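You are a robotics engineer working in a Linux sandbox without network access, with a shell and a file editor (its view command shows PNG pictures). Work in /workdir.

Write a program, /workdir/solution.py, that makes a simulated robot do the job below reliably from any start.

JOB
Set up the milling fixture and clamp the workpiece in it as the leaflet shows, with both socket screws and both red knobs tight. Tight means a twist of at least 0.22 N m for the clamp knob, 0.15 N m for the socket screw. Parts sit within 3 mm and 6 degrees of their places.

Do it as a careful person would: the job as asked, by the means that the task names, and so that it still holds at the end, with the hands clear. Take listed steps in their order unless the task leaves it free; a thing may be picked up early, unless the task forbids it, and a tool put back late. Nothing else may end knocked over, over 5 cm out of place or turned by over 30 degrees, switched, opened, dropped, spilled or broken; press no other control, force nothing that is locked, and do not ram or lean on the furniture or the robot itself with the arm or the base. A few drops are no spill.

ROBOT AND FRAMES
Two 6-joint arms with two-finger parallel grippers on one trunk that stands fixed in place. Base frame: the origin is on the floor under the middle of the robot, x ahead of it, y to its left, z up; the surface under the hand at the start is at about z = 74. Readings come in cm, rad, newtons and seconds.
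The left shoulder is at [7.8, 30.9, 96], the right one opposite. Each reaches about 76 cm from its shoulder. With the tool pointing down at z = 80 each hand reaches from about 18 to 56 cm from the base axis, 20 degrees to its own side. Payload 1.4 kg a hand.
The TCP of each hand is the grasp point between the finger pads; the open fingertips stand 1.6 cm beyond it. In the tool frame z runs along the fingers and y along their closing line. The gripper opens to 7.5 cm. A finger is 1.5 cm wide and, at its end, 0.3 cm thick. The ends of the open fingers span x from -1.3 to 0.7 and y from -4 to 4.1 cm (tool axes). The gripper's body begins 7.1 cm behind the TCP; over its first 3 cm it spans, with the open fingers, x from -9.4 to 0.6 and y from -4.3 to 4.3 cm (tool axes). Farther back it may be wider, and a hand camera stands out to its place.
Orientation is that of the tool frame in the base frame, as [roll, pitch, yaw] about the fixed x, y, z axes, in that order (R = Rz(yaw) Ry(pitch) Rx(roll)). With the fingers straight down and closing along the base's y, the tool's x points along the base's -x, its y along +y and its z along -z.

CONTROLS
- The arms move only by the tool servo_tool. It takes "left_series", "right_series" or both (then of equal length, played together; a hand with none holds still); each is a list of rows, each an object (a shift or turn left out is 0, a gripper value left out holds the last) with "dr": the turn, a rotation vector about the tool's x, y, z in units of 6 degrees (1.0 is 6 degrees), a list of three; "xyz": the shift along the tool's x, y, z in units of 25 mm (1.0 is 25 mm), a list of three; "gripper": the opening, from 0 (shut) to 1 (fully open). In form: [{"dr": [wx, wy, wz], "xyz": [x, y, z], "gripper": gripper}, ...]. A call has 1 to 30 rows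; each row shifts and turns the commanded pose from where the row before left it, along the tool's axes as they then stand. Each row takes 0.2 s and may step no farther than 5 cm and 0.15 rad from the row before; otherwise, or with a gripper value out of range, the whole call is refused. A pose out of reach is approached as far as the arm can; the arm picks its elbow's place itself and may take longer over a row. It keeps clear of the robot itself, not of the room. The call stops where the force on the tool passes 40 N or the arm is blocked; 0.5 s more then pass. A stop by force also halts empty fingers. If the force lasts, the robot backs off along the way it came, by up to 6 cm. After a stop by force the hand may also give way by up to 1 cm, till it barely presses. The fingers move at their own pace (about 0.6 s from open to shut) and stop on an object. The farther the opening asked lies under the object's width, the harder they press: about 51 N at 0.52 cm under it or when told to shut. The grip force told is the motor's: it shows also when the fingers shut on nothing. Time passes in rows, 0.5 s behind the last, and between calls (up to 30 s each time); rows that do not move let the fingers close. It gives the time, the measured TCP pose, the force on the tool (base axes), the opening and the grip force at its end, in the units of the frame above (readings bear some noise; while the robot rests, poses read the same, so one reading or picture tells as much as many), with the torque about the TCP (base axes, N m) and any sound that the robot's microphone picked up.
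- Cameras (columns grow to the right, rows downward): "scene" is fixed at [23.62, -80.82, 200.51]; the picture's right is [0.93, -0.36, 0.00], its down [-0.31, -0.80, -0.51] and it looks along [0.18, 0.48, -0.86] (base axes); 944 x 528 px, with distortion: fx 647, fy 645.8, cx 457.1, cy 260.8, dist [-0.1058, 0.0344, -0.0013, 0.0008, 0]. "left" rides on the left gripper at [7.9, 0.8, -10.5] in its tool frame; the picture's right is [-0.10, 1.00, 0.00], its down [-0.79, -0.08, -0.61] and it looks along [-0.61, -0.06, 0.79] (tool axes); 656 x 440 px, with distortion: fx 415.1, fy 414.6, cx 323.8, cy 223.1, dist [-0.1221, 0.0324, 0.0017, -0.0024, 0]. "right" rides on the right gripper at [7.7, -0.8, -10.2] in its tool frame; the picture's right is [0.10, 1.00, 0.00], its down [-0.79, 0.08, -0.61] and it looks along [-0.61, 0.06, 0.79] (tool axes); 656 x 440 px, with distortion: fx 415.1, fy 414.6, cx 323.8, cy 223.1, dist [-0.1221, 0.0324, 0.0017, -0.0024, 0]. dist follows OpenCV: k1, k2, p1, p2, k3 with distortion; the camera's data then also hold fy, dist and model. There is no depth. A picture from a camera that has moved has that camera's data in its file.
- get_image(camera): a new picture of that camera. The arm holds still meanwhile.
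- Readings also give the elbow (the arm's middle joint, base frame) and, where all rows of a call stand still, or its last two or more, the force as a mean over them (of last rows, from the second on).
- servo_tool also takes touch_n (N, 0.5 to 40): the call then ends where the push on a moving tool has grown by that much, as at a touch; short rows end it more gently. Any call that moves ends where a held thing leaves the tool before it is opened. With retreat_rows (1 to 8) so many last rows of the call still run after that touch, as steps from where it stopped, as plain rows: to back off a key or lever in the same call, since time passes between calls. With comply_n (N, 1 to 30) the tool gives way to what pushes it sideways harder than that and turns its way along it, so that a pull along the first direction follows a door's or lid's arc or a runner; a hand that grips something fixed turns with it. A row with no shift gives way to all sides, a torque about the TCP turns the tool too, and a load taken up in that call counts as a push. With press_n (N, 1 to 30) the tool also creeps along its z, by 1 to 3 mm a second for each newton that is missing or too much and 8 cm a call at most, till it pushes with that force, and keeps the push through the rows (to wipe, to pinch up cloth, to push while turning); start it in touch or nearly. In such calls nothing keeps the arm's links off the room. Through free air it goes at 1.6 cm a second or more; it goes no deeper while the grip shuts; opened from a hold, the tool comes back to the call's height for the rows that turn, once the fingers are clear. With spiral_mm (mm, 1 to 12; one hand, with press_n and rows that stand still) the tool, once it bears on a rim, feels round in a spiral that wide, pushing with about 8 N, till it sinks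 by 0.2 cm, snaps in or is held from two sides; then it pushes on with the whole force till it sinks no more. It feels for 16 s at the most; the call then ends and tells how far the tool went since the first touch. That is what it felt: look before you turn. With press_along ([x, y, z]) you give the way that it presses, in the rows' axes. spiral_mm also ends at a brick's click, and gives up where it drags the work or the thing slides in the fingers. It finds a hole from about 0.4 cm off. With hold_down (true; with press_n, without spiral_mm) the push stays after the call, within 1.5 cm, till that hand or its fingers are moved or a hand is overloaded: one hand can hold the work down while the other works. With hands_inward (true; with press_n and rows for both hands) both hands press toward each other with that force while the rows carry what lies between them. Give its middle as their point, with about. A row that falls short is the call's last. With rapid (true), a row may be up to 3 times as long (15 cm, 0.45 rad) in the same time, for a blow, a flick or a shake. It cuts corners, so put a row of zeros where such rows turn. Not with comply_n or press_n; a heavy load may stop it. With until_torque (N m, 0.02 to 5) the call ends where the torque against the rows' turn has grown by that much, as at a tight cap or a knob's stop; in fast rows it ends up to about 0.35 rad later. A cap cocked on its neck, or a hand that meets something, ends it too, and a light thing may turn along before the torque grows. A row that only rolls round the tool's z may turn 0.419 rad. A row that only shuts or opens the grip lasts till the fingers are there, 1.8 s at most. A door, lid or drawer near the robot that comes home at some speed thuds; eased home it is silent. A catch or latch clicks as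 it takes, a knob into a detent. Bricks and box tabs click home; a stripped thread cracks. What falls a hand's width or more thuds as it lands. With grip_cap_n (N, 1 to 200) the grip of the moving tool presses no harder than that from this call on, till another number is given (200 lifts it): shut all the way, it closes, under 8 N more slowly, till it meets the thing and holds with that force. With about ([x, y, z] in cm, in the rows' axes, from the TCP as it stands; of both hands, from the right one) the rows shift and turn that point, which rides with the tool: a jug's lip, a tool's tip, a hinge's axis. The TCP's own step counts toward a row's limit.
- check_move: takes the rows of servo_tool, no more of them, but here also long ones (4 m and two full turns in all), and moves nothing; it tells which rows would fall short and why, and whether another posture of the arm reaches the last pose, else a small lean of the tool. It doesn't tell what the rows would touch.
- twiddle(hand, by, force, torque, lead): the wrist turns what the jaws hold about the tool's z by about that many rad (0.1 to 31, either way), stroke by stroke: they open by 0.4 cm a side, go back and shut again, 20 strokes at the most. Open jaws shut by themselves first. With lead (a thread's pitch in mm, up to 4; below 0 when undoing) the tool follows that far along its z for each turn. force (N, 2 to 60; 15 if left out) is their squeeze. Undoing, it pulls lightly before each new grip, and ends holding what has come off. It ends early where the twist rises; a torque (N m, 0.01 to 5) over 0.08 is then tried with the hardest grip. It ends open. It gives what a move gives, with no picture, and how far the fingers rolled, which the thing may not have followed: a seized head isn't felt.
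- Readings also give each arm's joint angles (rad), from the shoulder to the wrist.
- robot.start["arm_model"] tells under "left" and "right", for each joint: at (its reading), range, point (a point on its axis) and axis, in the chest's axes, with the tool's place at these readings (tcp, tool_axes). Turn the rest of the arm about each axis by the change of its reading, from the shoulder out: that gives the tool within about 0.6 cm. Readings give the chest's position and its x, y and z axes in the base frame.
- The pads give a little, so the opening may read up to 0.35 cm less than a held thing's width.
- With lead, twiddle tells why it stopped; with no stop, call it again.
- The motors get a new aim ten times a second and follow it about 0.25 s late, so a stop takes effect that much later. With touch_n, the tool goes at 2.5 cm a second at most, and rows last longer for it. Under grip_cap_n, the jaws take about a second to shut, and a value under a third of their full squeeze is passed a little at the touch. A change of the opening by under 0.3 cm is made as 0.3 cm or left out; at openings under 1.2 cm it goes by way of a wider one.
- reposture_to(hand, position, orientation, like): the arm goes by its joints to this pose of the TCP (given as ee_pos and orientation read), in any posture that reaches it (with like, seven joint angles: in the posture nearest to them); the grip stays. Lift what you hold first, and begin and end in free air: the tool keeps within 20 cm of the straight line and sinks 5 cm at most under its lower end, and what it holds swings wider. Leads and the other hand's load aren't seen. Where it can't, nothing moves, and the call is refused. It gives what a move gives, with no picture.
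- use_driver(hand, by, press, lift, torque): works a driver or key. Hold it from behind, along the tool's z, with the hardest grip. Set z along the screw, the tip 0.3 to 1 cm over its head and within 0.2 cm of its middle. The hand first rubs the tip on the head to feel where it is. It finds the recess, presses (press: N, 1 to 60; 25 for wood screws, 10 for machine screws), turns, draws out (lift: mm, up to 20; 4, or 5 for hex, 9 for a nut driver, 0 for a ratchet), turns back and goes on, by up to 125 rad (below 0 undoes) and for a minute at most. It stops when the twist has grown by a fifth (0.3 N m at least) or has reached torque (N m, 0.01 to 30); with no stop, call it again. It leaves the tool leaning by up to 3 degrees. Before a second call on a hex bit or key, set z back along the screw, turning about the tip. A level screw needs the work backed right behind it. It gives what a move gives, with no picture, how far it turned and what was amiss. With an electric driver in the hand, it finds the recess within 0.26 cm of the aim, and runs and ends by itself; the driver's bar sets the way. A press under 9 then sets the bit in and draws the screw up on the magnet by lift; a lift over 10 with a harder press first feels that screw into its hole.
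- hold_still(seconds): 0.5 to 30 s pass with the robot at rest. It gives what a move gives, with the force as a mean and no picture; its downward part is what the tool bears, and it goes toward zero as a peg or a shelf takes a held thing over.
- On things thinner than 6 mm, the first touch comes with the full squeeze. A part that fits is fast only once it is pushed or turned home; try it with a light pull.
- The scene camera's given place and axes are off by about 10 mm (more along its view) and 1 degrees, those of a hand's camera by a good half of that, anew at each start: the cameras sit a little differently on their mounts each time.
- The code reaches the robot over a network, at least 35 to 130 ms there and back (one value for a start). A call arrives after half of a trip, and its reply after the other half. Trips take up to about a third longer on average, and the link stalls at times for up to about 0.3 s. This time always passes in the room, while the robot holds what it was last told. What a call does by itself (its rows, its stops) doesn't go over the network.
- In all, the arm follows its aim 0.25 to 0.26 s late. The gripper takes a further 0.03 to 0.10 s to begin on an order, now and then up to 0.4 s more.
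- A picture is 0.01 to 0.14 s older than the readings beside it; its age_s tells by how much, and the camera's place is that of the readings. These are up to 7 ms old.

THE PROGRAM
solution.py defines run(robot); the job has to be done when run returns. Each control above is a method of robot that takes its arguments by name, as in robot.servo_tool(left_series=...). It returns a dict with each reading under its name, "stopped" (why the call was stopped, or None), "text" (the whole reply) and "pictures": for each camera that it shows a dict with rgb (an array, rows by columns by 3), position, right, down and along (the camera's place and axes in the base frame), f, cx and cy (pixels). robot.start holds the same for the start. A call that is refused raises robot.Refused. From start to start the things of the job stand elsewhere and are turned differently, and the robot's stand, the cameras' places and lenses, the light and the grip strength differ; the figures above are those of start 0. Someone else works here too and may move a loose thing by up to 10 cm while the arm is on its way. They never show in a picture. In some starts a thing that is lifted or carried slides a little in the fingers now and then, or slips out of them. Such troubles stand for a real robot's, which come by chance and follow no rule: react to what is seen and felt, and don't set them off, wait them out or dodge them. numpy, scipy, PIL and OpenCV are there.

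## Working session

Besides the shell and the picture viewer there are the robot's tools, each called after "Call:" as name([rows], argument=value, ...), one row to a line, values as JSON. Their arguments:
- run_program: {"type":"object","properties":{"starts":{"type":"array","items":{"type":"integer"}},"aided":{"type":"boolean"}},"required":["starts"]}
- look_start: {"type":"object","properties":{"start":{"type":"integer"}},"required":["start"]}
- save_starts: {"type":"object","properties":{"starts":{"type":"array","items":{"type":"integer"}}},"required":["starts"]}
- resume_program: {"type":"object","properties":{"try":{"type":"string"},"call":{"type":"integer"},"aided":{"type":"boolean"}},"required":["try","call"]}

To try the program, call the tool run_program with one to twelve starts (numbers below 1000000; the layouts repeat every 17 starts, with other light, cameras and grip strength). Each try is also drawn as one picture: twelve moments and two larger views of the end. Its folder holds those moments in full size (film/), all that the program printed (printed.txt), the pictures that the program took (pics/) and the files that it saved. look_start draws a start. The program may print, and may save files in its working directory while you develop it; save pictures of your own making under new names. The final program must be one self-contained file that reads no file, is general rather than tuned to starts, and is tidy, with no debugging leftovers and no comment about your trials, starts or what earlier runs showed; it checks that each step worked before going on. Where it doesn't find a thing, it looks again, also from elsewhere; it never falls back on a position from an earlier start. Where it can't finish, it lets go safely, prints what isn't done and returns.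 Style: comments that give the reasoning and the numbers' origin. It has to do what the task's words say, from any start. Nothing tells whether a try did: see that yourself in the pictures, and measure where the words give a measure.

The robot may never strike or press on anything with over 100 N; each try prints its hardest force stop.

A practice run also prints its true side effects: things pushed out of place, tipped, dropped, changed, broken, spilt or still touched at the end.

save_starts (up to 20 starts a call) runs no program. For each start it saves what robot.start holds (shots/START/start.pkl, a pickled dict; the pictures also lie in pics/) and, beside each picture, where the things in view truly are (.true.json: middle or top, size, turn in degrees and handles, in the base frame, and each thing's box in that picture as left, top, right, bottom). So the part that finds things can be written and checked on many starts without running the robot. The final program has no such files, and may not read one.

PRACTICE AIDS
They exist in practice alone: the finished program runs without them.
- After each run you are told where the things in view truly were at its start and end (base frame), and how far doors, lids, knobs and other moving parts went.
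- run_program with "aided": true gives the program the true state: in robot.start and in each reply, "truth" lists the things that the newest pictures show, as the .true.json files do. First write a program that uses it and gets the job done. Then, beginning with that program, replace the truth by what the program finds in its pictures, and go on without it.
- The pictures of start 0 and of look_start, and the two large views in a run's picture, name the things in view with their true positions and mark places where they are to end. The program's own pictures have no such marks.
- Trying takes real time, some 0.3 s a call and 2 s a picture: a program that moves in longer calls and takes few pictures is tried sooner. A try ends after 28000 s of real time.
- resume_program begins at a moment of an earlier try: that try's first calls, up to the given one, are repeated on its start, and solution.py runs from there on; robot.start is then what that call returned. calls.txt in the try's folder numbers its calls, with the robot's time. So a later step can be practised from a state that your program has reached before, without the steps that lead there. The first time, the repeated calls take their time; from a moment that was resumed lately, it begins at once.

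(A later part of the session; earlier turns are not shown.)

```bash
cd /workdir && cat dev/src/80_hands.py
```

```text
# --------------------------------------------------------------------------- taking and placing parts

def nearest_twin(shape, T, like):
    """Of the poses that look like T, the one that is turned least from `like`."""
    if shape.folds and not (shape is KNOB and T[2, 3] > 4):     # on its stud a knob may be turned anyhow
        copies = twins(shape, T)
        return copies[(copies[:, :3, :3] * like[:3, :3]).sum((1, 2)).argmax()]
    axis = np.cross(like[:3, 2], T[:3, 2])
    return pose(T[:3, 3], rot(unit(axis) * np.arctan2(norm(axis), like[:3, 2] @ T[:3, 2])) @ like[:3, :3])


def levelled(thing):
    """The thing's pose, turned about its middle into the nearest way in which it can rest."""
    R = thing.T[:3, :3]
    if thing.shape.folds:
        up = max((rest[2] for rest in thing.shape.rests), key=lambda up: up @ R[2])
    else:
        height = min((rest[2, 2] for rest in thing.shape.rests), key=lambda z: abs(z - R[2, 2]))
        up = np.r_[unit(R[2, :2]) * np.sqrt(max(1 - height ** 2, 0)), height]
    axis = np.cross(R @ up, EZ)
    return about(thing.middle, rot(unit(axis) * np.arcsin(min(norm(axis), 1)))) @ thing.T


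def at_height(view, thing, z):
    """A fitted thing's pose, levelled and moved along the line of sight till its underside is at z."""
    sight = thing.middle - view.camera[:3, 3]
    return shifted(levelled(thing), sight * (z + thing.shape.middle[2] - thing.middle[2]) / sight[2])


def block_hole(block, seat):
    """The block's hole that belongs to a screw's seat, as the block lies."""
    holes = apply(block.T, level(np.array(BLOCK.holes)[:, :2]))
    return holes[norm(holes - seat.T[:3, 3]).argmin(), :2]


def believable(shape):
    """The least quality of a true fit; bare steel shows poorly."""
    return .33 if shape.colour == "steel" else .45


class Hands(Cell):
    """Takes loose parts and puts them down or into their seats."""

    def __init__(self, robot):
        super().__init__(robot)
        self.marks = list(self.studs)       # the things whose places are exact

    def others(self, thing):
        return [other for other in self.things if other is not thing]

    def register(self, view, near, guide=None):
        """Mend a view on the fixed things or, if it is given, on a loose guide alone."""
        marks = [guide] if guide else self.marks
        return register(view, marks, [other for other in self.others(self.plate) if other not in marks], near, not guide)

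    def sight(self, view, thing):
        """The quality and the best fit of a loose thing in a close view."""
        if self.plate.distance(thing.middle[None])[0] < 5:
            self.register(view, thing.middle)
        others = self.others(thing)
        fits = recognise(view, thing, 2, support(thing.middle, others), others)
        LOG('sight', thing.shape.name, view.arm.side, DEV['plan'], f'lean {np.degrees(np.arccos(-view.tool[2,2])):.0f}', 'q', np.array([f[0] for f in fits[:3]]), 'off', fits[0][1].middle - thing.middle, view=view, things=[fits[0][1]])
        return fits[0]

    def reach_down(self, arm, T):
        """From over a grip's pose, bring the open fingers down round the part."""
        tips = apply(T, [[0, 0, 1.3]])[0]
        now = lambda: apply(arm.tool(), [[0, 0, 1.3]])[0]
        over = shifted(T, EZ * (now()[2] - tips[2] - .4))
        for _ in range(3):
            if norm(gap(over, arm.tool())[:2]) > .25:
                arm.slide(over)
        arm.slide(shifted(T, .8 * EZ))
        arm.poise(T, tips, .6, .11, .05)
        for _ in range(3):
            if now()[2] > tips[2] + .12:
                arm.lower(now(), tips[2] - .05)

    def find_again(self, move):
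        """Look at a move's thing from over its grip; gives the grip's pose, or None if the plan no longer holds."""
        arm, thing, shape = move.arm, move.thing, move.thing.shape
        over = shifted(move.start @ move.grip, hover(shape, thing.T) * EZ)
        self.approach(arm, over)
        quality, seen = self.sight(arm.look(), thing)
        if quality < believable(shape):     # from so near, much of it may be out of the picture
            quality, seen = self.sight(self.close_look(thing.middle, min(shape.radius, 5)), thing)
            if quality < believable(shape):
                self.ghosts.append(thing)
                self.look_for(thing)
                return None
            self.approach(arm, over)
        planned, thing.T = thing.T, levelled(seen)
        start = nearest_twin(shape, thing.T, planned) @ inv(planned) @ move.start
        off, T = gap(start, move.start), start @ move.grip
        return T if norm(off[:3]) < 1 and norm(off[3:]) < .2 and arm.slack(arm.angles(T)) > .015 else None

    def take(self, move):
        """Pick a move's thing up; tells whether the hand has it."""
        arm = move.arm
        arm.grip(move.width + TAKE_GAPE)
        if (T := self.find_again(move)) is None:
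            return False
        self.reach_down(arm, T)
        miss = gap(inv(T) @ arm.tool(), np.eye(4))
        arm.grip(0)
        LOG('  grip miss', miss[:3], 'opening', arm.opening)
        if not move.width - .5 < arm.opening < move.width + .45:
            arm.failures.append(T)
            arm.grip(max(arm.opening, move.width) + .5)
            arm.grip(move.width + TAKE_GAPE)
            self.rise(arm, hover(move.thing.shape, move.start))
            return False
        arm.held, arm.width = move.thing, move.width
        arm.grasp = inv(nudged(np.eye(4), miss * [1, 0, 1, 0, 1, 0])) @ inv(move.grip)
        self.rise(arm, 3.5)
        return True

    def shove(self, move):
        """Slide a move's thing over the table, and see where it has got to."""
        arm, thing = move.arm, move.thing
        arm.grip(move.width)
        if (T := self.find_again(move)) is None:
            return
        self.slid_from.append(thing.T)
        self.reach_down(arm, shifted(T, .3 * EZ))
        low = shifted(T, -move.press * EZ)
        if move.press:
            arm.lower(arm.tool()[:3, 3], low[2, 3])
        LOG('  pressed', gap(arm.tool(), T)[:3], arm.force)
        arm.goal = arm.angles(low)
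        arm.follow(arm.line(shifted(low, move.stroke + unit(move.stroke) * move.press / 2), .5))
        LOG('  slid', move.stroke, gap(arm.tool(), T)[:3], arm.force, 'want', move.end[:2, 3], np.degrees(gap(move.end, move.start)[5]))
        thing.T = move.end
        self.rise(arm, 4)
        self.look_for(thing)

    def rise(self, arm, height):
        arm.goal = arm.q
        path = arm.line(shifted(arm.tool(), height * EZ), .6)
        if arm.slack(path).min() < .02:
            path = arm.chain.raised(arm.goal, np.linspace(0, height, 5)[1:])
        arm.follow(path)
        arm.resync()

    def inspect(self, arm, seat=None, guide=None):
        """Look at the part in the hand and, over a seat, at the plate."""
        view, thing = arm.look(), arm.held
        thing.T = view.tool @ arm.grasp
        share, grasp = fit_in_hand(view, thing.shape, arm.grasp, in_front(view, thing, self.things))
        change = gap(grasp, arm.grasp) * [1, 1, 1, 57, 57, 57]
        if share > .4:
            arm.grasp = grasp
        thing.T = view.tool @ arm.grasp
        fit = self.register(view, seat.at(seat.entry)[:3, 3], guide) if seat else (0, 0)
        thing.T = view.tool @ arm.grasp
        LOG(f'  hand {share:.2f}', change[[0, 2, 4]], f'reg {fit[0]} {fit[1]:.2f}', arm.shift, 'at', thing.T[:3, 3] - seat.at(seat.entry)[:3, 3] if seat else '', view=view, things=[thing] + ([guide] if guide else self.marks if seat else []))
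        return view

    def let_go(self, arm, height):
        """Open as wide as there is room for, so that the rising fingers don't brush the part."""
        thing, arm.held = arm.held, None
        arm.step(np.zeros(6))
        tool, things = shifted(arm.tool(), .3 * EZ)[None], self.obstacles(arm, [thing])
        gapes = [gape for gape in (2.2, 1.4) if cramp(arm, tool, hand_balls(min(arm.width + gape, FULL_OPENING)), things)[0] < 2]
        arm.grip(arm.width + .3)        # a part that is let go at once, under strain, jumps
        arm.grip(arm.width + max(gapes, default=LEAVE_GAPE))
        self.rise(arm, height)

    def lay_down(self, move):
        arm, thing = move.arm, move.thing
        self.approach(arm, shifted(move.end @ inv(arm.grasp), 1.3 * EZ))
        self.inspect(arm)
        end = nearest_twin(thing.shape, move.end, thing.T)
        arm.poise(end @ inv(arm.grasp), end[:3, 3], .8, .3, .1)
        arm.lower(arm.part()[:3, 3], end[2, 3] - .4)
        thing.T = arm.part()
        LOG('  laid', gap(thing.T, end))
        thing.T = shifted(levelled(thing), EZ * (end[2, 3] - thing.T[2, 3]))
        self.let_go(arm, hover(thing.shape, thing.T))

    def line_up(self, arm, seat, place, guide):
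        """Poise the held part over a place; it is looked at again if it had far to go."""
        # The arc slants. A screw takes it half and half, or it would drag the loose block along.
        # The camera may look along a screw and misjudge its height, so it hovers higher.
        depth, height = (.25, 1.5) if seat.shape is SCREW else (.1, .8)
        for _ in range(3):
            self.inspect(arm, seat, guide)
            before = arm.part()
            entry = nearest_twin(seat.shape, pose(level(place, seat.entry - depth), seat.T[:3, :3]), before)
            arm.poise(entry @ inv(arm.grasp), entry[:3, 3], height, yaw=.012 if seat.shape.folds in (1, 2) else .05)
            LOG('  poise', *DEV['poise'])
            moved = gap(arm.part(), before)
            if norm(moved[:2]) < .8 and norm(moved[3:]) < .07:
                return

    def sink(self, arm, seat):
        """Lower the poised part into its guide; tells whether it is down."""
        height = lambda: arm.part()[2, 3]
        inside = lambda: height() < max(seat.entry - .35, seat.release + .2)
        arm.lower(arm.part()[:3, 3], max(seat.entry - .7, seat.aim))
        # On a rim, the part is rubbed round till it finds its way; so it is where it jams.
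        for size in (.03, .045):
            LOG('  probe', arm.part()[:3, 3] - seat.at(seat.entry)[:3, 3], arm.force)
            if inside():
                break
            arm.wiggle(size)
        if not inside():
            return False
        if height() > seat.release + .15:
            arm.slide(shifted(arm.tool(), EZ * (seat.aim - height())), learn=False)
            for size in (.04, .07):
                LOG('  down', arm.part()[:3, 3] - seat.at(seat.release)[:3, 3], arm.force)
                if height() < seat.release + .3:
                    break
                arm.step(np.zeros(6))       # pressed hard, it would not stir
                arm.wiggle(size)
                arm.slide(shifted(arm.tool(), EZ * (seat.aim - height())), learn=False)
        # A part that slides up between the fingers feels the same as one that goes in.
        self.inspect(arm)
        return (height() < max(seat.entry - min(1, (seat.entry - seat.release) / 2), seat.release + .45)
                and (seat.shape is BLOCK or norm((arm.part() - seat.T)[:2, 3]) < .55))

    def sink_screw(self, arm, seat):
        """Lower the poised screw through the block and into its tapped hole; tells whether it has got through."""
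        tip = lambda: arm.part()[:3, 3]
        arm.lower(tip(), seat.entry - .6)
        LOG('  probe', tip() - seat.at(seat.entry)[:3, 3], arm.force)
        if tip()[2] < seat.entry:
            arm.lower(tip(), seat.start + .4)
            LOG('  through', tip() - seat.at(seat.start)[:3, 3], arm.force)
        if tip()[2] > seat.start + 1:
            # It stands on the block's top, which tells how far it truly sticks out of the fingers.
            arm.grasp = arm.grasp @ pose(EZ * np.clip(seat.entry - tip()[2], -.7, .7))
            return False
        for _ in range(3):      # the screw draws the block along, to its place
            goal = nearest_twin(SCREW, seat.at(seat.start), arm.part())
            arm.poise(goal @ inv(arm.grasp), goal[:3, 3], .6, .1, .1)
            arm.lower(tip(), seat.start - .8)
            LOG('  down', *DEV['poise'], tip() - seat.at(seat.start)[:3, 3], arm.force)
            self.inspect(arm, seat)
            if norm((tip() - goal[:3, 3])[:2]) < .3:
                break
            arm.lower(tip(), tip()[2] + .5)
        return True

    def square_up(self, arm, seat):
        """Nothing guides the block. But once it stands on the plate, a picture tells its place exactly."""
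        for _ in range(3):
            view, block = self.inspect(arm, seat), arm.held
            block.T = shifted(block.T, (at_height(view, block, 0) - levelled(block))[:3, 3])
            arm.grasp, goal = inv(view.tool) @ block.T, nearest_twin(BLOCK, seat.T, block.T)
            off = gap(block.T, goal)
            LOG('  square', off[:3], np.degrees(off[5]))
            if norm(off[:2]) < .11 and abs(off[5]) < rad(1.7):
                return
            self.rise(arm, 1)
            arm.poise(goal @ inv(arm.grasp), goal[:3, 3], .8, yaw=.012)
            arm.lower(arm.part()[:3, 3], seat.aim)

    def insert(self, move, guide):
        """Bring the held part down into its seat and let it go; a screw goes through the block, its `guide`."""
        arm, thing, seat = move.arm, move.thing, move.seat
        place = block_hole(guide, seat) if guide else seat.T[:2, 3]
        over = seat.entry + (2 if seat.shape is SCREW else 1.4)
        self.approach(arm, shifted(move.end, level(place, over) - move.end[:3, 3]) @ inv(arm.grasp))
        for _ in range(3 if seat.shape is SCREW else 5):
            self.line_up(arm, seat, place, guide)
            if (self.sink_screw if seat.shape is SCREW else self.sink)(arm, seat):
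                break
            self.rise(arm, max(over - .3 - arm.part()[2, 3], .5))
        else:
            raise Trouble(f"the {thing.shape.name} won't go in")
        if seat.shape is BLOCK:
            self.square_up(arm, seat)
        thing.T = nearest_twin(thing.shape, seat.at(seat.start), arm.part())
        self.let_go(arm, seat.entry - seat.release + 2)

    def put_aside(self, arm):
        """Lay the held part on the table, wherever its grip allows."""
        move = Move(arm.held, arm.part(), arm, inv(arm.grasp), arm.width, None)
        for _, move.end in landings(self, move)[:100:10]:
            try:
                return self.lay_down(move)
            except Dropped:
                raise
            except Trouble:
                if not arm.held:
                    return
        raise Trouble(f"there is nowhere to put the {move.thing.shape.name}")

    def is_seated(self, seat, thing):
        """Whether pictures show the thing in its seat: one from where the hand is, in doubt two more.

        It is fitted at the seat's height, so one that stands too high shows as shifted. A guided
        part is either in its guide or far off; the block has only the pictures to go by.
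        """
        shape, others, T, recognised = thing.shape, self.others(thing), thing.T, False
        for elevation in (1.4, 1.3, 1.2) if shape is BLOCK else (None, 1., .7):
            view = self.close_look(thing.middle, min(shape.radius, 4), elevation) if elevation else self.working.look()
            self.register(view, thing.middle)
            quality, seen = recognise(view, Thing(shape, T), 0, (), others)[0]
            seen.T = at_height(view, seen, T[2, 3])
            off = gap(nearest_twin(shape, seen.T, T), T)
            LOG('  check', quality, off[:2], np.degrees(off[5]), view=view, things=[seen])
            if quality > believable(shape):
                thing.T = seen.T if shape in (BLOCK, STRAP) else T
                if norm(off[:2]) < (.25 if shape is BLOCK else .45) and (abs(off[5]) < rad(3.5) or shape.folds not in (1, 2)):
                    return True
                thing.T, recognised = seen.T, True
        if recognised:
            return False
        # It was felt to go in. If pictures show it nowhere else either, it is merely hard to see.
        found = [other for other in self.look_for(thing) if other.shape is shape]
        if all(norm(other.middle - thing.middle) < 1.5 for other in found):
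            self.things = [other for other in self.things if other not in found] + [thing]
            return True
        return False

    def locate_block(self, block):
        """See where the block lies on the plate, as work on a screw may push it; tells whether it lies there at all."""
        for elevation in (1.4, 1.2):
            view = self.close_look(block.middle, 4, elevation)
            self.register(view, block.middle)
            quality, seen = recognise(view, block, 2, [0], self.others(block))[0]
            LOG('  block', quality, seen.T[:2, 3] - TAPPED_HOLES.mean(0), seen.T[2, 2], view=view, things=[seen])
            if quality > believable(BLOCK) and seen.T[2, 2] > .9:
                block.T = at_height(view, seen, 0)
                return True
        return False

    def look_for(self, thing):
        """Forget a thing that isn't where it was, and search as far as it may have been moved or have rolled."""
        self.things.remove(thing)
        known = len(self.things)
        self.search(thing.middle, 12)
        return self.things[known:]
```

```bash
cd /workdir && cat dev/src/85_turn.py dev/src/90_job.py
```

```text
# --------------------------------------------------------------------------- screwing down

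PITCH = .125                                # M8
TURNS = {SCREW: 4, KNOB: 5.8}               # from the thread's start till the part bears
TIGHT = {SCREW: .15, KNOB: .22}             # N m, as the task asks
RUNNING = .06                               # N m that the wrist's own friction shows while it rolls
WIDEST = {SCREW: 1.3, KNOB: 3.6}
HEADINGS = rad(np.arange(180, -180, -6))    # clockwise, seen from above


def turning_grip(place, lean):
    """A tool pose on the upright axis through a place, with the lowest finger corner at its height."""
    R = attitude(0, lean)
    T = pose(place - R @ [np.clip(lean * .7, -.3, .3), 0, 1.2], R)
    return shifted(T, EZ * (place[2] - apply(T, [[.7 if lean >= 0 else -.7, 0, 1.6]])[0, 2]))


def swept(place, tool, angles):
    """A tool pose turned about the upright axis through a place."""
    return np.array([about(place, R) for R in turn(2, angles)]) @ tool


def longest_run(good):
    """The first and last heading of the longest stretch over which `good` holds; it is circular."""
    first = good.argmin()
    runs = [list(run) for ok, run in itertools.groupby(range(first, first + len(good)), lambda k: good[k % len(good)]) if ok]
    return HEADINGS[0] + (HEADINGS[1] - HEADINGS[0]) * np.array(max(runs, key=len, default=[0]))[[0, -1]]


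class Turner(Hands):
    """Turns screws and knobs in strokes. The hand may lean: it swings round their axis as a whole."""

    def sweep(self, arm, seat, tool, drop=0.):
        """The headings between which the hand can swing round a seat's part, there and `drop` cm lower."""
        balls = hand_balls(WIDEST[seat.shape] + TAKE_GAPE, WIDEST[seat.shape] - .4 * (seat.shape is KNOB))
        tools = swept(seat.T[:3, 3], tool, HEADINGS)
        good = np.min([arm.slack(arm.angles(shifted(tools, z * EZ))) for z in (1.5, -drop)], 0) > .08
        if good.any():
            good[good] = cramp(arm, shifted(tools[good], -drop * EZ), balls, self.obstacles(arm, [seat.part])) < 2.5
        return longest_run(good)

    def best_sweep(self, seat, z, drop):
        """The arm, its first pose and the angle of the longest stroke, with the fingertips at the height z."""
        options = []
        for arm, lean in itertools.product(self.arms, rad(np.arange(-24, 43, 6))):
            tool = turning_grip(level(seat.T[:2, 3], z), lean)
            first, last = self.sweep(arm, seat, tool, drop)
            options.append(((first - last) * (1 - .4 * abs(lean - .1)) * (1 + .1 * (arm is self.working)),
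                            arm, swept(seat.T[:3, 3], tool, [first])[0], first - last))
        _, arm, tool, angle = max(options, key=lambda option: option[0])
        if angle < .3:
            raise Trouble(f"there is no room to turn the {seat.shape.name}")
        return arm, tool, angle

    def stroke(self, arm, seat, angle, press=0.):
        """Swing the hand clockwise round a seat, its aim `press` cm too low; gives the twists felt (N m).

        The robot's own stop on torque is misled by the arm's friction, so the twist is read
        between short pieces. It grows by 0.75 N m a radian once the part bears. Fingers slip
        on a screw's head at about 0.3 N m; a knob is left when it has 1.5 times what is asked.
        """
        place, tool, arm.goal = seat.T[:3, 3], shifted(arm.tool(), -press * EZ), arm.q
        done, twists = 0, [0]
        while done < angle - .05 and not (seat.shape is KNOB and twists[-1] > 1.5 * TIGHT[KNOB]):
            piece = min(angle - done, 2 if seat.turns < TURNS[seat.shape] - 1 else .4 if seat.shape is KNOB else .8)
            if arm.follow(arm.angles(swept(place, tool, -done - np.linspace(0, piece, int(piece / .115) + 2)[1:]))):
                break
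            done += piece
            seat.turns += seat.caught * piece / (2 * np.pi)
            twists.append(arm.torque[2] + np.cross(arm.tool()[:3, 3] - place, arm.force)[2] / 100 - RUNNING)
        return twists

    def catch(self, arm, seat, angle):
        """Turn the part in the hand a little, pressing it; a light pull then tells whether the thread has it."""
        start = arm.tool()
        self.stroke(arm, seat, angle, 1.5)
        before = arm.tool()
        arm.slide(shifted(before, .7 * EZ), learn=False)
        caught = arm.tool()[2, 3] < min(before[2, 3] + .25, start[2, 3] + .6)
        LOG('  pull', before[2, 3] - start[2, 3], arm.tool()[2, 3] - before[2, 3], arm.force, caught)
        arm.slide(shifted(before, -.1 * EZ), learn=False)
        if not caught:
            arm.lower(arm.tool()[:3, 3], start[2, 3] - .4)
        return caught

    def screw_in(self, seat):
        """Turn a seat's screw or knob till its thread has caught, and on till it is tight."""
        shape, place = seat.shape, seat.T[:3, 3]
        # The fingertips follow the knob's rim down; at a screw they stay just over the block.
        z, drop = (seat.start + 1, seat.start - place[2]) if shape is KNOB else (BLOCK.height + .2, 0)
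        arm, first, angle = self.best_sweep(seat, z, drop)
        LOG('sweep', shape.name, arm.side, f'{np.degrees(angle):.0f} lean {np.degrees(np.arccos(-first[2,2])):.0f}')
        arm.grip(WIDEST[shape] + TAKE_GAPE)
        self.approach(arm, shifted(first, 2 * EZ))
        self.register(arm.look(), place + z * EZ)
        twists, misses = [0, 0], 0
        while True:
            tool = shifted(first, -min(seat.turns * PITCH, drop) * EZ)
            self.reach_down(arm, tool)
            held = -.7 < arm.grip(0) - WIDEST[shape] < .2
            swung = lambda: wrap(-gap(arm.tool(), tool)[5] - 2.5) + 2.5
            if held and not seat.caught:
                seat.caught = self.catch(arm, seat, min(angle, .8))
            if held and seat.caught:
                twists += (own := self.stroke(arm, seat, angle - swung()))
                LOG(f'  stroke {seat.turns:.1f} o {arm.opening:.2f}', np.array(own[1:]))
            misses += not (held and seat.caught and arm.opening > .5)
            twist = sorted(twists)[-1 if shape is KNOB else -2]     # slipping fingers give a rougher reading
            finished = twist > (1.5 if shape is KNOB else 1.3) * TIGHT[shape]
            arm.step(np.zeros(6))
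            if not seat.caught:
                arm.grip(WIDEST[shape] + .3)
            arm.grip(WIDEST[shape] + TAKE_GAPE)
            if finished or misses > 7 or seat.turns > 2 * TURNS[shape]:
                break
            self.rise(arm, .9)
            arm.follow(arm.angles(swept(place, shifted(tool, .9 * EZ), np.linspace(-swung(), 0, int(abs(swung()) / .125) + 2))))
            if not held:
                self.register(arm.look(), place + z * EZ)
        self.rise(arm, 3)
        if not seat.caught or twist < TIGHT[shape]:
            raise Trouble(f"the {shape.name} " + ("isn't tight" if seat.caught else "doesn't catch its thread"))
        seat.part.T = seat.T


# --------------------------------------------------------------------------- the job

class Job(Turner):
    def __init__(self, robot):
        super().__init__(robot)
        self.seats = [seat for step in leaflet_steps() for seat in step]
        DEV['cell'] = self
        self.done = []                      # the seats whose parts are in and, if threaded, tight

    def loose(self, shape):
        return [thing for thing in self.things if thing.shape is shape and all(seat.part is not thing for seat in self.seats)]

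    def look_around(self):
        views = self.get_bearings()
        KEEP('views', (self, views))
        self.things.append(find_leaflet(views))
        self.things += survey(views, self.things, TABLE_MIDDLE, TABLE_HALF)
        self.surveyed = True

    def next_move(self, seat, attempt):
        """A move toward filling a seat, or None. What can hardly be gripped where it lies is slid elsewhere first."""
        # One that lies on the plate is in the way there, so it goes first.
        for loose in (self.astray(seat.shape)[:1], self.loose(seat.shape)):
            for worst in (7 + attempt, np.inf) if loose else ():
                if (starts := sources(self, loose, worst)) and (move := plan(self, seat, starts) or fetch(self, starts)):
                    return move
                for thing in loose:
                    steady = thing.shape in FLAT or abs(thing.T[2, 2]) < .9        # what stands would topple
                    if (steady or np.isinf(worst)) and (move := slide_plan(self, thing)):
                        return move
        return None

    def look_again(self, shape, everywhere):
        """Nothing of a kind is found or within reach: perhaps the pictures have misled."""
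        for thing in self.loose(shape):
            self.look_for(thing)
        if everywhere or not self.loose(shape):
            self.search(TABLE_MIDDLE, 70)
        if not self.loose(shape):
            self.ghosts = []

    def carry_out(self, move):
        """Make a move; tells whether that has filled its seat."""
        arm, thing = move.arm, move.thing
        try:
            try:
                if isinstance(move, Slide):
                    self.shove(move)
                elif self.take(move):
                    if not move.seat:
                        self.lay_down(move)
                    else:
                        self.insert(move, self.seats[0].part if thing.shape is SCREW else None)
                        return self.is_seated(move.seat, thing)
            except Dropped:
                raise
            except Trouble as trouble:
                LOG('TROUBLE', trouble)
                arm.failures.append((move.end if arm.held else move.start) @ move.grip)
                self.rise(arm, 2)
                if arm.held:
                    self.put_aside(arm)
        except Dropped as trouble:
            LOG('TROUBLE', trouble)
            thing.T, arm.held = arm.part(), None
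            self.rise(arm, 3)
            self.look_for(thing)
        return False

    def fill(self, seat):
        looks = 0
        for attempt in range(24):
            if not (move := self.next_move(seat, attempt)):
                if (looks := looks + 1) > 4:
                    raise Trouble(f"the {seat.shape.name} is " + ("out of reach" if self.loose(seat.shape) else "not found"))
                self.look_again(seat.shape, looks > 2)
                continue
            if self.carry_out(move):
                seat.part = move.thing
                if seat.shape in (PIN, BUTTON, POST, WORKPIECE):
                    self.marks.append(move.thing)
            if seat.shape is SCREW and move.seat and not self.block_is_usable():
                raise Upset("the setting block doesn't stay in its place")
            if seat.part:
                return
        raise Trouble(f"the {seat.shape.name} couldn't be fitted")

    def block_is_usable(self):
        """Whether each screw that is in goes through the block, and the others could draw it to its place."""
        return self.locate_block(self.seats[0].part) and all(
            norm(block_hole(self.seats[0].part, seat) - seat.T[:2, 3]) < (.35 if seat.part else 2) for seat in self.seats[1:3])

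    def mount_block(self):
        """The block and both screws, which keep it from swinging while one of them is tightened."""
        for _ in range(4):
            try:
                for seat in self.seats[:3]:
                    if not seat.part:
                        checkpoint(self, seat.shape.name)
                        self.fill(seat)
                return
            except Upset as trouble:
                LOG('TROUBLE', trouble)
                for seat in self.seats[:3]:
                    seat.part = None
                self.clear_plate(SCREW)
        raise Trouble("the setting block doesn't stay in its place")

    def astray(self, shape):
        """The loose things of a kind that are on the plate."""
        return [thing for thing in self.loose(shape) if self.plate.distance(thing.middle[None])[0] < thing.middle[2] + .1]

    def clear_plate(self, shape):
        for _ in range(8):
            if move := fetch(self, sources(self, self.astray(shape), np.inf)):
                self.carry_out(move)

    def tighten(self, seat):
        """Screw a seat's part tight. One whose thread doesn't catch is set in anew."""
        for last in (False, False, True):
            try:
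                return self.screw_in(seat)
            except Trouble as trouble:
                LOG('TROUBLE', trouble)
                if last:
                    raise
                self.rise(self.working, 3)
            if not seat.caught:
                part, seat.part = seat.part, None
                self.look_for(part)
                self.fill(seat)

    def work(self):
        """The leaflet's steps, in their order."""
        self.mount_block()
        for seat in self.seats:
            if seat in self.done:
                continue
            if not seat.part:
                checkpoint(self, seat.shape.name)
                self.fill(seat)
            if seat.shape in TIGHT:
                checkpoint(self, 'turn')
                self.tighten(seat)
            self.done.append(seat)

    def stand_clear(self):
        """Put down what a hand still holds, and take the hand away from the work."""
        if arm := self.working:
            with contextlib.suppress(Trouble):
                if arm.held:
                    self.put_aside(arm)
            with contextlib.suppress(Trouble):
                self.park(arm)

    def report(self):
        missing = [("tighten" if seat.part else "fit") + " the " + seat.shape.name for seat in self.seats if seat not in self.done]
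        print("Not done: " + ", ".join(missing) if missing else "The fixture is set up and the workpiece is clamped.")


def run(robot):
    job = Job(robot)
    try:
        job.look_around()
        job.work()
    except (Trouble, robot.Refused) as trouble:
        print("Giving up:", trouble)
    finally:
        checkpoint(job, 'end')
        job.stand_clear()
        job.report()
```

```bash
cd /workdir && cat dev/src/55_fit.py dev/src/75_cell.py
```

```text
# --------------------------------------------------------------------------- fitting a shape to pictures

def shown_edges(picture, thing, others=()):
    """The thing's edges that a picture should show: points, pixels, normals and lengths (px)."""
    camera = picture.camera
    edges = thing.shape.outline(apply(inv(thing.T), [camera[:3, 3]])[0])
    X, seen = apply(thing.T, edges[:, :3]), inv(camera) @ thing.T
    at = picture.pixels(apply(seen, edges[:, :3]))
    step = picture.pixels(apply(seen, edges[:, :3] + edges[:, 3:6])) - at
    shown = sample(picture.open, at, cv2.INTER_NEAREST) > 0
    for other in others:
        shown &= ~other.hides(camera[:3, 3], X)
    return X[shown], at[shown], unit(step[shown])[:, ::-1] * [-1, 1], norm(step[shown])


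def in_front(picture, thing, others):
    """Those of the other things that may hide some of a thing."""
    sight = np.linspace(thing.middle, picture.camera[:3, 3], 25)
    return [other for other in others if other is not thing and other.distance(sight).min() < thing.shape.radius + .5]


def hidden(picture, z, things):
    """The pixels at which one of the things stands before the height z."""
    mask = picture.covered(things) > 0
    X = picture.on_level(np.argwhere(mask)[:, ::-1], z)
    mask[mask] = np.any([thing.hides(picture.camera[:3, 3], X) for thing in things], 0)
    return mask


def edge_field(image, table):
    """Two layers: the edges' doubled direction, at full length where they are clear."""
    dx, dy = (cv2.Sobel(image, cv2.CV_32F, *order, scale=1 / 8) for order in ((1, 0), (0, 1)))
    xx, yy, xy = (dx * dx).sum(2), (dy * dy).sum(2), (dx * dy).sum(2)
    return (np.dstack([xx - yy, 2 * xy]) / (xx + yy + (.045 * table.mean()) ** 2)[..., None]).astype(np.float32)


def doubled(normals):
    return np.stack([normals[..., 0] ** 2 - normals[..., 1] ** 2, 2 * normals[..., 0] * normals[..., 1]], -1)


def features(patch, colour):
    """Three layers: the edge field and the colour's mask."""
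    table = patch.view.arm.table
    inner = cv2.erode(patch.open.view(np.uint8), np.ones((3, 3), np.uint8))
    # Shadows pass for black too, so that colour counts the more the darker it is.
    worth = np.clip(1.6 - 3.5 * (patch.image / table).mean(2), 0, 1) if colour == "black" else 1.
    layers = np.dstack([edge_field(cv2.GaussianBlur(patch.image, (0, 0), .7), table),
                        np.where(coloured(patch.image, table, colour), worth, -1)])
    return (layers * inner[..., None]).astype(np.float32)


def likeness(patch, layers, thing, reach, others, clear):
    """How well the picture fits the thing (1 at best), for each shift of up to `reach` pixels."""
    _, at, normals, length = shown_edges(patch, thing, others)
    template = np.zeros_like(layers)
    column, row = np.round(at).astype(int).T
    np.add.at(template[..., :2], (row, column), doubled(normals) * length[:, None] * .5 / (length.sum() + 10))
    seen = inv(patch.camera) @ thing.T
    own = patch.paint([apply(seen, piece.points) for piece in thing.shape.pieces if piece.colour == thing.shape.colour])
    whole = patch.covered([thing])
    around = cv2.dilate(own, np.ones((7, 7), np.uint8)) > cv2.dilate(own, np.ones((3, 3), np.uint8))
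    inside = own > patch.paint([apply(seen, [x, y, thing.shape.height] + r * circle(12)) for x, y, r in thing.shape.holes])
    for mask, sign in ((inside & clear, 1), (around & clear & (whole == 0), -1)):
        template[..., 2] += mask * (sign * .25 / (mask.sum() + 5))
    return cv2.matchTemplate(layers, np.ascontiguousarray(template[reach:-reach, reach:-reach]), cv2.TM_CCORR)


def best_match(views, shape, poses, reach, others=(), plane=np.eye(3), slop=.25):
    """Which of the poses, shifted by up to `reach` cm in a plane, fits the views best.

    The poses lie near one another. The views may disagree by `slop` cm. Gives the score and the thing.
    """
    step = shape.radius / 16
    things = [Thing(shape, T) for T in poses]
    frame = pose(np.mean([thing.middle for thing in things], 0), plane)
    pixels, spread = int(reach / step) + 1, np.ones((2 * int(slop / step + .5) + 1,) * 2, np.uint8)
    scores = 0
    for view in views:
        steepness = max(unit(view.camera[:3, 3] - frame[:3, 3]) @ plane[:, 2], .5)
        patch = Patch(view, frame, reach + 1.3 * shape.radius / steepness, step)
        layers, hiding = features(patch, shape.colour), in_front(view, things[0], others)
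        clear = ~hidden(patch, apply(poses[0], shape.points)[:, 2].max() - .4, hiding)
        maps = [likeness(patch, layers, thing, pixels, hiding, clear) for thing in things]
        scores = scores + np.array([.9 * cv2.dilate(m, spread) + .1 * cv2.GaussianBlur(m, (0, 0), 2) for m in maps])
    which, row, column = np.unravel_index(scores.argmax(), scores.shape)
    return scores.max() / len(views), Thing(shape, shifted(poses[which], plane @ [column - pixels, pixels - row, 0] * step))


def facing(view, place):
    """Axes whose z points from a place to the camera."""
    z = unit(view.camera[:3, 3] - place)
    x = unit(np.cross(z, view.camera[:3, 1]))
    return np.c_[x, np.cross(z, x), z]


def fit_edges(picture, thing, freedom, reaches, others=()):
    """Move a thing until its edges lie on those in a picture.

    The columns of `freedom` (6 x n) are the nudges about its middle that it is likely to need.
    Gives the share of its edges that agree.
    """
    start, pivot, amounts = thing.T, thing.middle, np.zeros(freedom.shape[1])
    camera = picture.camera
    for reach in reaches:
        X, at, normals, length = shown_edges(picture, thing, others)
        if len(X) < 8:
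            return 0
        offset, height = find_edges(picture.image, at, normals, np.zeros((len(X), 3)), reach)
        weight = np.minimum(length / 6, 1) * np.clip(height / 10 - .4, 0, 1) / (1 + (offset * 2 / reach) ** 2) ** 2 * 9 / reach ** 2
        J = edge_rows(picture, camera, X, normals, thing.middle) @ freedom
        amounts = amounts + np.linalg.solve(J.T * weight @ J + np.eye(len(amounts)), J.T @ (weight * offset) - amounts)
        nudge = freedom @ amounts
        thing.T = shifted(about(pivot, rot(nudge[3:])) @ start, nudge[:3])
    return length @ ((abs(offset) < .9) & (height > 7)) / length.sum()


def refine(view, thing, freedom, others=()):
    """Fit a thing that `best_match` has placed; gives the share of its edges that agree."""
    coarse = max(thing.shape.radius / 8 * view.focal[0] / norm(view.camera[:3, 3] - thing.middle), 5)
    return fit_edges(view, thing, freedom, np.r_[np.geomspace(coarse, 2, 10).round(), 2, 2], in_front(view, thing, others))


def register(view, marks, others, near, plate=True):
    """Mend a close view's pose on the plate and on `marks`, things whose places are exact.

    Edges count the more the closer they are to the point `near`. Each view starts from the
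    calibration alone, or errors along the line of sight would add up.
    """
    former, view.mend = view.mend, np.eye(4)
    camera = view.camera
    eye = camera[:3, 3]
    edges = [(PLATE_EDGES, None)] * plate
    for mark in marks:
        own = mark.shape.outline(apply(inv(mark.T), [eye])[0])
        edges.append((np.c_[apply(mark.T, own[:, :3]), unit(own[:, 3:6]) @ mark.T[:3, :3].T, 0 * own[:, :3]], mark))
    edges = np.vstack([own[~np.any([other.hides(eye, own[:, :3] + slack) for other in (*marks, *others)
                                    if other is not mark for slack in .12 * circle(4)], axis=0)] for own, mark in edges])
    edges = edges[view.shows(edges[:, :3]) & (edges[:, 2] > -.05)]
    # First the shift across the line of sight is searched for, as the calibration may be 5 mm off here.
    X, steps = apply(inv(camera), edges[:, :3]), np.arange(-.6, .61, .04)
    normals = unit(view.project(edges[:, :3] + .01 * edges[:, 3:6]) - view.pixels(X))[:, ::-1] * [-1, 1]
    shifts = corners(steps, steps, [0]) @ (camera[:3, :3].T @ facing(view, near)).T
    field = cv2.GaussianBlur(edge_field(view.image, view.arm.table) * view.open[..., None], (0, 0), 1)
    weight = 1 / (1 + (norm(edges[:, :3] - near) / 8) ** 2)
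    score = (sample(field, view.pixels(X - shifts[:, None])) * doubled(normals)).sum(2) @ weight
    shift = shifts[(score * (1 - .3 * norm(shifts) ** 2)).argmax()]
    camera, information, good, share = fit_camera(view, camera @ pose(shift), edges, (4, 4, 3, 3, 2, 2), .12)
    view.mend = camera @ inv(view.camera) if good > 25 and share > .3 else former
    view.arm.shift = near - apply(inv(view.mend), [near])[0]
    return good, share


ON_TABLE = np.diag([.6, .6, .15, .02, .02, .12])        # how far a resting thing's fit may yet move


def recognise(view, thing, reach, heights, others):
    """The best fits of a thing: about as it is thought to lie, and in each way that it can lie within `reach` cm.

    Gives (quality, thing) pairs, best first; the quality is the mean of the match and of the
    share of edges that agree.
    """
    shape, plane, fits = thing.shape, facing(view, thing.middle), []
    searches = [([thing.T], .5)] + [([shape.resting(R, level(thing.middle[:2], z)) for R in shape.attitudes(rests=[rest])], reach)
                                    for rest, z in itertools.product(shape.rests, heights)]
    for poses, reach in searches:
        score, seen = best_match([view], shape, poses, reach, others, plane, 0)
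        # It was shifted across the line of sight; along that line it gets back to its height.
        sight = seen.middle - view.camera[:3, 3]
        seen.T = shifted(seen.T, sight * np.clip((poses[0][2, 3] - seen.T[2, 3]) / min(sight[2], -1), -.3, .3))
        if score > .2:
            turns = rad([-10, -5, 0, 5, 10] if shape.folds or abs(seen.T[2, 2]) < .9 else [0])
            score, seen = best_match([view], shape, [about(seen.middle, R) @ seen.T for R in turn(2, turns)], .3, others, plane, 0)
            score += refine(view, seen, ON_TABLE, others)
        # Most things stand. A screw seen from above looks much the same at any height, but nothing is inside another thing.
        buried = any((other.distance(apply(seen.T, shape.skin)) < -.4).mean() > .3 for other in others if fits)
        stays = not fits and thing.middle[2] > 0
        fits.append((score / 2 - .04 * (shape is not SCREW and seen.T[2, 2] < .9) - .2 * buried + .06 * stays, seen))
    return sorted(fits, key=lambda fit: -fit[0])


def fit_in_hand(view, shape, grasp, others=()):
    """Where a part sits between the fingers; the pads leave it only their own plane to move in.

    Gives the share of its edges that agree, and its pose in the tool frame.
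    """
    tool = view.tool
    whole, shown = (shown_edges(view, Thing(shape, tool @ grasp), things)[3].sum() for things in ((), others))
    if shown < .4 * whole:      # a few edges fit anywhere
        return 0, grasp
    x, y, z = tool[:3, :3].T
    pivot = tool[:3, 3] + z
    across = np.cross(y, unit(pivot - view.camera[:3, 3]))
    field = cv2.GaussianBlur(edge_field(view.image, view.arm.table) * view.open[..., None], (0, 0), 1)
    freedom = np.zeros((6, 5))
    freedom[:3, :3], freedom[3:, 3], freedom[3:, 4] = np.c_[.15 * x, .03 * y, .15 * z], .05 * y, .005 * z
    steps, fits = np.arange(-.8, .81, .04), []
    for angle in rad(np.arange(-30, 31, 5)):
        thing = Thing(shape, about(pivot, rot(y * angle)) @ tool @ grasp)
        X, _, normals, length = shown_edges(view, thing, others)
        found = (sample(field, view.project(X + steps[:, None, None] * across)) * doubled(normals)).sum(2)
        score = found @ length / (length.sum() + 10) * (1 - .4 * abs(steps))
        thing.T = shifted(thing.T, steps[score.argmax()] * across)
        fits.append((score.max() * (1 - .5 * abs(angle)), angle, thing))
    rated = []
    for _, angle, thing in sorted(fits, key=lambda fit: -fit[0] - (abs(fit[1]) < .01))[:4]:
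        share = fit_edges(view, thing, freedom, (5, 4, 4, 3, 3, 2, 2, 2), others)
        change = gap(thing.T, tool @ grasp)
        rated.append((share - .3 * norm(change[3:]) - .05 * norm(change[:3]), share, inv(tool) @ thing.T))
    return max(rated, key=lambda fit: fit[0])[1:]


# --------------------------------------------------------------------------- the two arms at the table

FOLDED = -.1        # with the upper arm leaning farther back, the robot may find its own body in the way


class Cell:
    """The arms and what is known of their surroundings; moves them and takes pictures."""

    def __init__(self, robot):
        self.robot = robot
        self.random = np.random.default_rng(0)
        self.arms = [Arm(robot, side) for side in ("right", "left")]
        self.calibration = Calibration(self.arms)
        self.lens = {arm.side: View(arm, robot.start["pictures"][arm.side]) for arm in self.arms}
        self.plate = Thing(PLATE, pose())
        self.studs = [Thing(STUD, pose(level(place))) for place in STUDS]
        self.things = [self.plate, *self.studs]
        self.ghosts, self.slid_from, self.surveyed = [], [], False
        self.working = None                 # the arm that is out over the table

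    def other(self, arm):
        return self.arms[arm is self.arms[0]]

    def obstacles(self, arm, without=()):
        things = self.things if self.surveyed else [Thing(UNSEEN, arm.stand)]
        return [Thing(TRUNK, arm.stand)] + [thing for thing in things if thing not in without and thing is not arm.held]

    def body(self, arm):
        """An arm as an obstacle for the other one."""
        middles = np.linspace(*apply(arm.stand, arm.chain.joints(arm.q))[1:3], 4)
        pieces = [block("black", *zip(p - 5, p + 5)) for p in middles]
        return [Thing(Shape("arm", pieces), pose()), Thing(HAND, arm.tool())]

    def room(self, arm, q):
        """Clearance of the arm, with what it holds, at joint angles q (n x 6)."""
        balls = hand_balls(arm.opening)
        if arm.held:
            balls = np.vstack([balls, np.pad(apply(arm.grasp, arm.held.shape.skin), ((0, 0), (0, 1)))])
        return clearance(*arm_balls(arm, q, balls), self.obstacles(arm) + self.body(self.other(arm)))

    def way(self, arm, goal):
        """Joint angles that lead to the goal: straight over the things or, failing that, by some detour."""
        room_at = functools.partial(self.room, arm)
        if (way := route(arm, arm.goal, goal, room_at)) is not None:
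            return way
        for _ in range(40):
            via = arm.chain.raised((arm.goal + goal) / 2 + self.random.normal(0, .35, 6), 8.)
            if arm.slack(via) > .1 and via[1] > FOLDED and room_at(via[None])[0] > 2:
                legs = [route(arm, *ends, room_at) for ends in ((arm.goal, via), (via, goal))]
                if all(leg is not None for leg in legs):
                    return np.vstack(legs)
        raise NoWay("there is no free way for the arm")

    def travel(self, arm, goal):
        for _ in range(3):
            way = self.way(arm, goal)
            fading = np.exp(-norm(goal - arm.goal))     # what was learnt holds only near where it was
            arm.trim, arm.shift = arm.trim * fading, arm.shift * fading
            stopped = arm.follow(way)
            arm.resync()
            if not stopped:
                return
            LOG('TROUBLE travel stopped')
            arm.follow(arm.chain.raised(arm.goal, np.array([2., 4])))
            arm.resync()
        raise NoWay("the arm is stopped on its way")

    def park(self, arm):
        """Put the hand beside the robot, where it is in nobody's way."""
        heading = 1.15 * arm.out
        place = arm.chain.base + 27 * np.array([np.cos(heading), np.sin(heading), 0]) + 4 * EZ
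        self.travel(arm, arm.chain.angles(pose(place, attitude(heading, 0))))

    def go(self, arm, goal):
        """Travel, after the other arm has made room."""
        if self.working is not arm:
            if self.working:
                self.park(self.working)
            self.working = arm
        self.travel(arm, goal)

    def approach(self, arm, T):
        """Travel to just over a pose, since quick moves overshoot by a centimetre, and come down slowly."""
        self.go(arm, arm.chain.raised(arm.angles(T), 1.8))
        arm.slide(T)

    def viewpoints(self, arm, targets, distances, tilts, count=1500):
        """Random safe joint angles from which the camera faces one of the targets."""
        between = lambda low, high: self.random.uniform(low, high, count)
        target = targets[self.random.integers(len(targets), size=count)]
        outward = target - apply(arm.stand, [arm.chain.base])
        R = attitude(np.arctan2(outward[:, 1], outward[:, 0]) + between(-.9, .9), between(*tilts), between(-1.3, 1.3))
        # The fingers cover the picture's lower half, so the target is put into the upper one.
        sight = unit(np.c_[between(-.25, .25), between(-.35, -.05), np.ones(count)]) * between(*distances)[:, None]
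        sight = apply(arm.eye, sight)
        q = arm.angles(pose(target - (R @ sight[..., None])[..., 0], R))
        q = q[(arm.slack(q) > .1) & (q[:, 1] > FOLDED)]
        things = self.obstacles(arm)
        return q[clearance(*arm_balls(arm, q, hand_balls(arm.opening)), things, TABLE + 5) > 2] if len(q) else q

    def sees(self, arm, q, X):
        """Which points the camera would have in its picture, beside the fingers (n x m)."""
        lens = self.lens[arm.side]
        lens.opening = arm.opening
        return sample(lens.free(25), lens.pixels(apply(inv(arm.tool(q) @ arm.eye), X)), cv2.INTER_NEAREST) > 0

    def tour(self, arm, stops):
        """Take a picture at each of the joint angles, always going to the nearest next."""
        stops, views = list(stops), []
        while stops:
            with contextlib.suppress(NoWay):
                self.go(arm, stops.pop(int(np.argmin([abs(q - arm.goal).max() for q in stops]))))
                views.append(arm.look())
        return views

    def overview(self, arm, spots, times, distances):
        """Pictures that show each of the spots several times, as far as the arm can see them."""
        spots = spots[norm(spots - apply(arm.stand, [arm.chain.base])) < 84]
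        if not len(spots):
            return []
        q = self.viewpoints(arm, spots, distances, (-.6, .3), 4000)
        sight = (arm.tool(q) @ arm.eye)[:, None, :3, 3] - spots
        shown = self.sees(arm, q, spots) & (norm(sight) < distances[1] + 10) & (unit(sight)[..., 2] > .6)
        wanted, stops = np.full(len(spots), times), []
        while len(q) and (shown @ wanted).max() > min(5, len(spots) / 10):
            best = (shown @ wanted).argmax()
            stops.append(q[best])
            wanted = np.maximum(wanted - shown[best], 0)
            shown[abs(q - q[best]).max(1) < .25] = False
        return self.tour(arm, stops)

    def close_look(self, place, radius, elevation=1.4):
        """A picture of a place from nearby, from as nearly `elevation` rad over the horizon as can be."""
        X = place + np.vstack([radius * circle(8), [[0, 0, 0]]])
        options = []
        for arm in self.arms:
            q = self.viewpoints(arm, place[None], (14, 22), (-.8, .7), 3000)
            q = q[self.sees(arm, q, X).all(1)] if len(q) else q
            if len(q):
                sight = (arm.tool(q) @ arm.eye)[:, :3, 3] - place
                cost = (3 * abs(np.arcsin(unit(sight)[:, 2]) - elevation) + .1 * norm(sight) + .3 * abs(q - arm.goal).max(1)
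                        - .1 * self.sees(arm, q, level(HOLES[norm(level(HOLES) - place) < 12])).sum(1) + 2 * (arm is not self.working))
                for k in cost.argsort()[:12]:
                    hidden = np.any([thing.hides(place + sight[k], X) & (thing.distance(X) > .3) for thing in self.things], 0)
                    options.append((cost[k] + 3 * hidden.mean(), arm, q[k]))
        for _, arm, q in sorted(options, key=lambda option: option[0]):
            if views := self.tour(arm, [q]):
                return views[0]
        raise Trouble("a place can't be looked at")

    def learn_from(self, view):
        """Add a picture to the calibration, if the plate is found in it by its holes."""
        camera = match_holes(view)
        if camera is not None:
            camera, information, good, share = fit_camera(view, camera, PLATE_EDGES, (6, 6, 5, 4, 3, 3, 2, 2, 2), 1.8)
            if good > 90 and share > .55:
                self.calibration.add(view, camera, information)
                return True
        return False

    def calibrate(self, arm, wanted=12):
        """Look at the plate from postures as different as can be."""
        edges = PLATE_EDGES[::4, :3]
        for _ in range(3):
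            known = [arm.true(links) for links, _, _ in self.calibration.sights[arm.side]]
            missing = max(wanted - len(known), 8 - sum(q[1:4].sum() < 3.1 for q in known))
            if missing <= 0:
                return
            q = self.viewpoints(arm, level(HOLES[2:6]), (20, 38), (-.2, .8), 5000)
            q = q[self.sees(arm, q, edges).mean(1) > .7]
            stops = []
            for _ in range(missing):
                stops.append(q[norm(q[:, None] - np.array(known + stops + [arm.goal])).min(1).argmax()])
            for view in self.tour(arm, stops):
                self.learn_from(view)
            self.calibration.solve()
        if len(self.calibration.sights[arm.side]) < wanted // 2:
            raise Trouble("the plate can't be seen well enough")

    def get_bearings(self):
        """Take the overview and calibrate both arms; gives the overview's pictures."""
        for arm in sorted(self.arms, key=lambda arm: -arm.out * arm.tool()[1, 3]):
            arm.grip(FULL_OPENING)
            self.park(arm)
        views = []
        for arm in self.arms:
            half = apply(arm.stand, corners(np.arange(22, 82, 3), arm.out * np.arange(-6, 72, 3), [74]))
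            own = self.overview(arm, half, 2, (28, 46))
            self.calibration.tips[arm.side] = fingertip_pixels(own)
            if not sum(self.learn_from(view) for view in own) + len(views):
                raise Trouble("the plate isn't found")
            self.calibration.solve()
            self.calibrate(arm)
            arm.table = table_colour(own)
            views += own
        return views

    def search(self, middle, radius):
        """Look round a place for the things that are missing."""
        steps = np.arange(-radius, radius + 1, 2.5)
        spots = level(middle[:2], TABLE) + corners(steps, steps, [0])
        spots = spots[(norm(spots[:, :2] - middle[:2]) < radius + 1) & (abs(spots[:, :2] - TABLE_MIDDLE) < TABLE_HALF).all(1)]
        away = [norm(spots - apply(arm.stand, [arm.chain.base])) - 10 * (arm is self.working) for arm in self.arms]
        views = []
        for arm, own in sorted(zip(self.arms, (away[0] <= away[1], away[0] > away[1])), key=lambda x: x[0] is not self.working):
            if own.any():
                arm.grip(FULL_OPENING)
                views += self.overview(arm, spots[own], 3, (20, 34))
        low, high = spots.min(0)[:2] - 2, spots.max(0)[:2] + 2
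        self.things += survey(views, self.things, (low + high) / 2, (high - low) / 2, self.ghosts)
        KEEP('search', (self, views, (low + high) / 2, (high - low) / 2))
```

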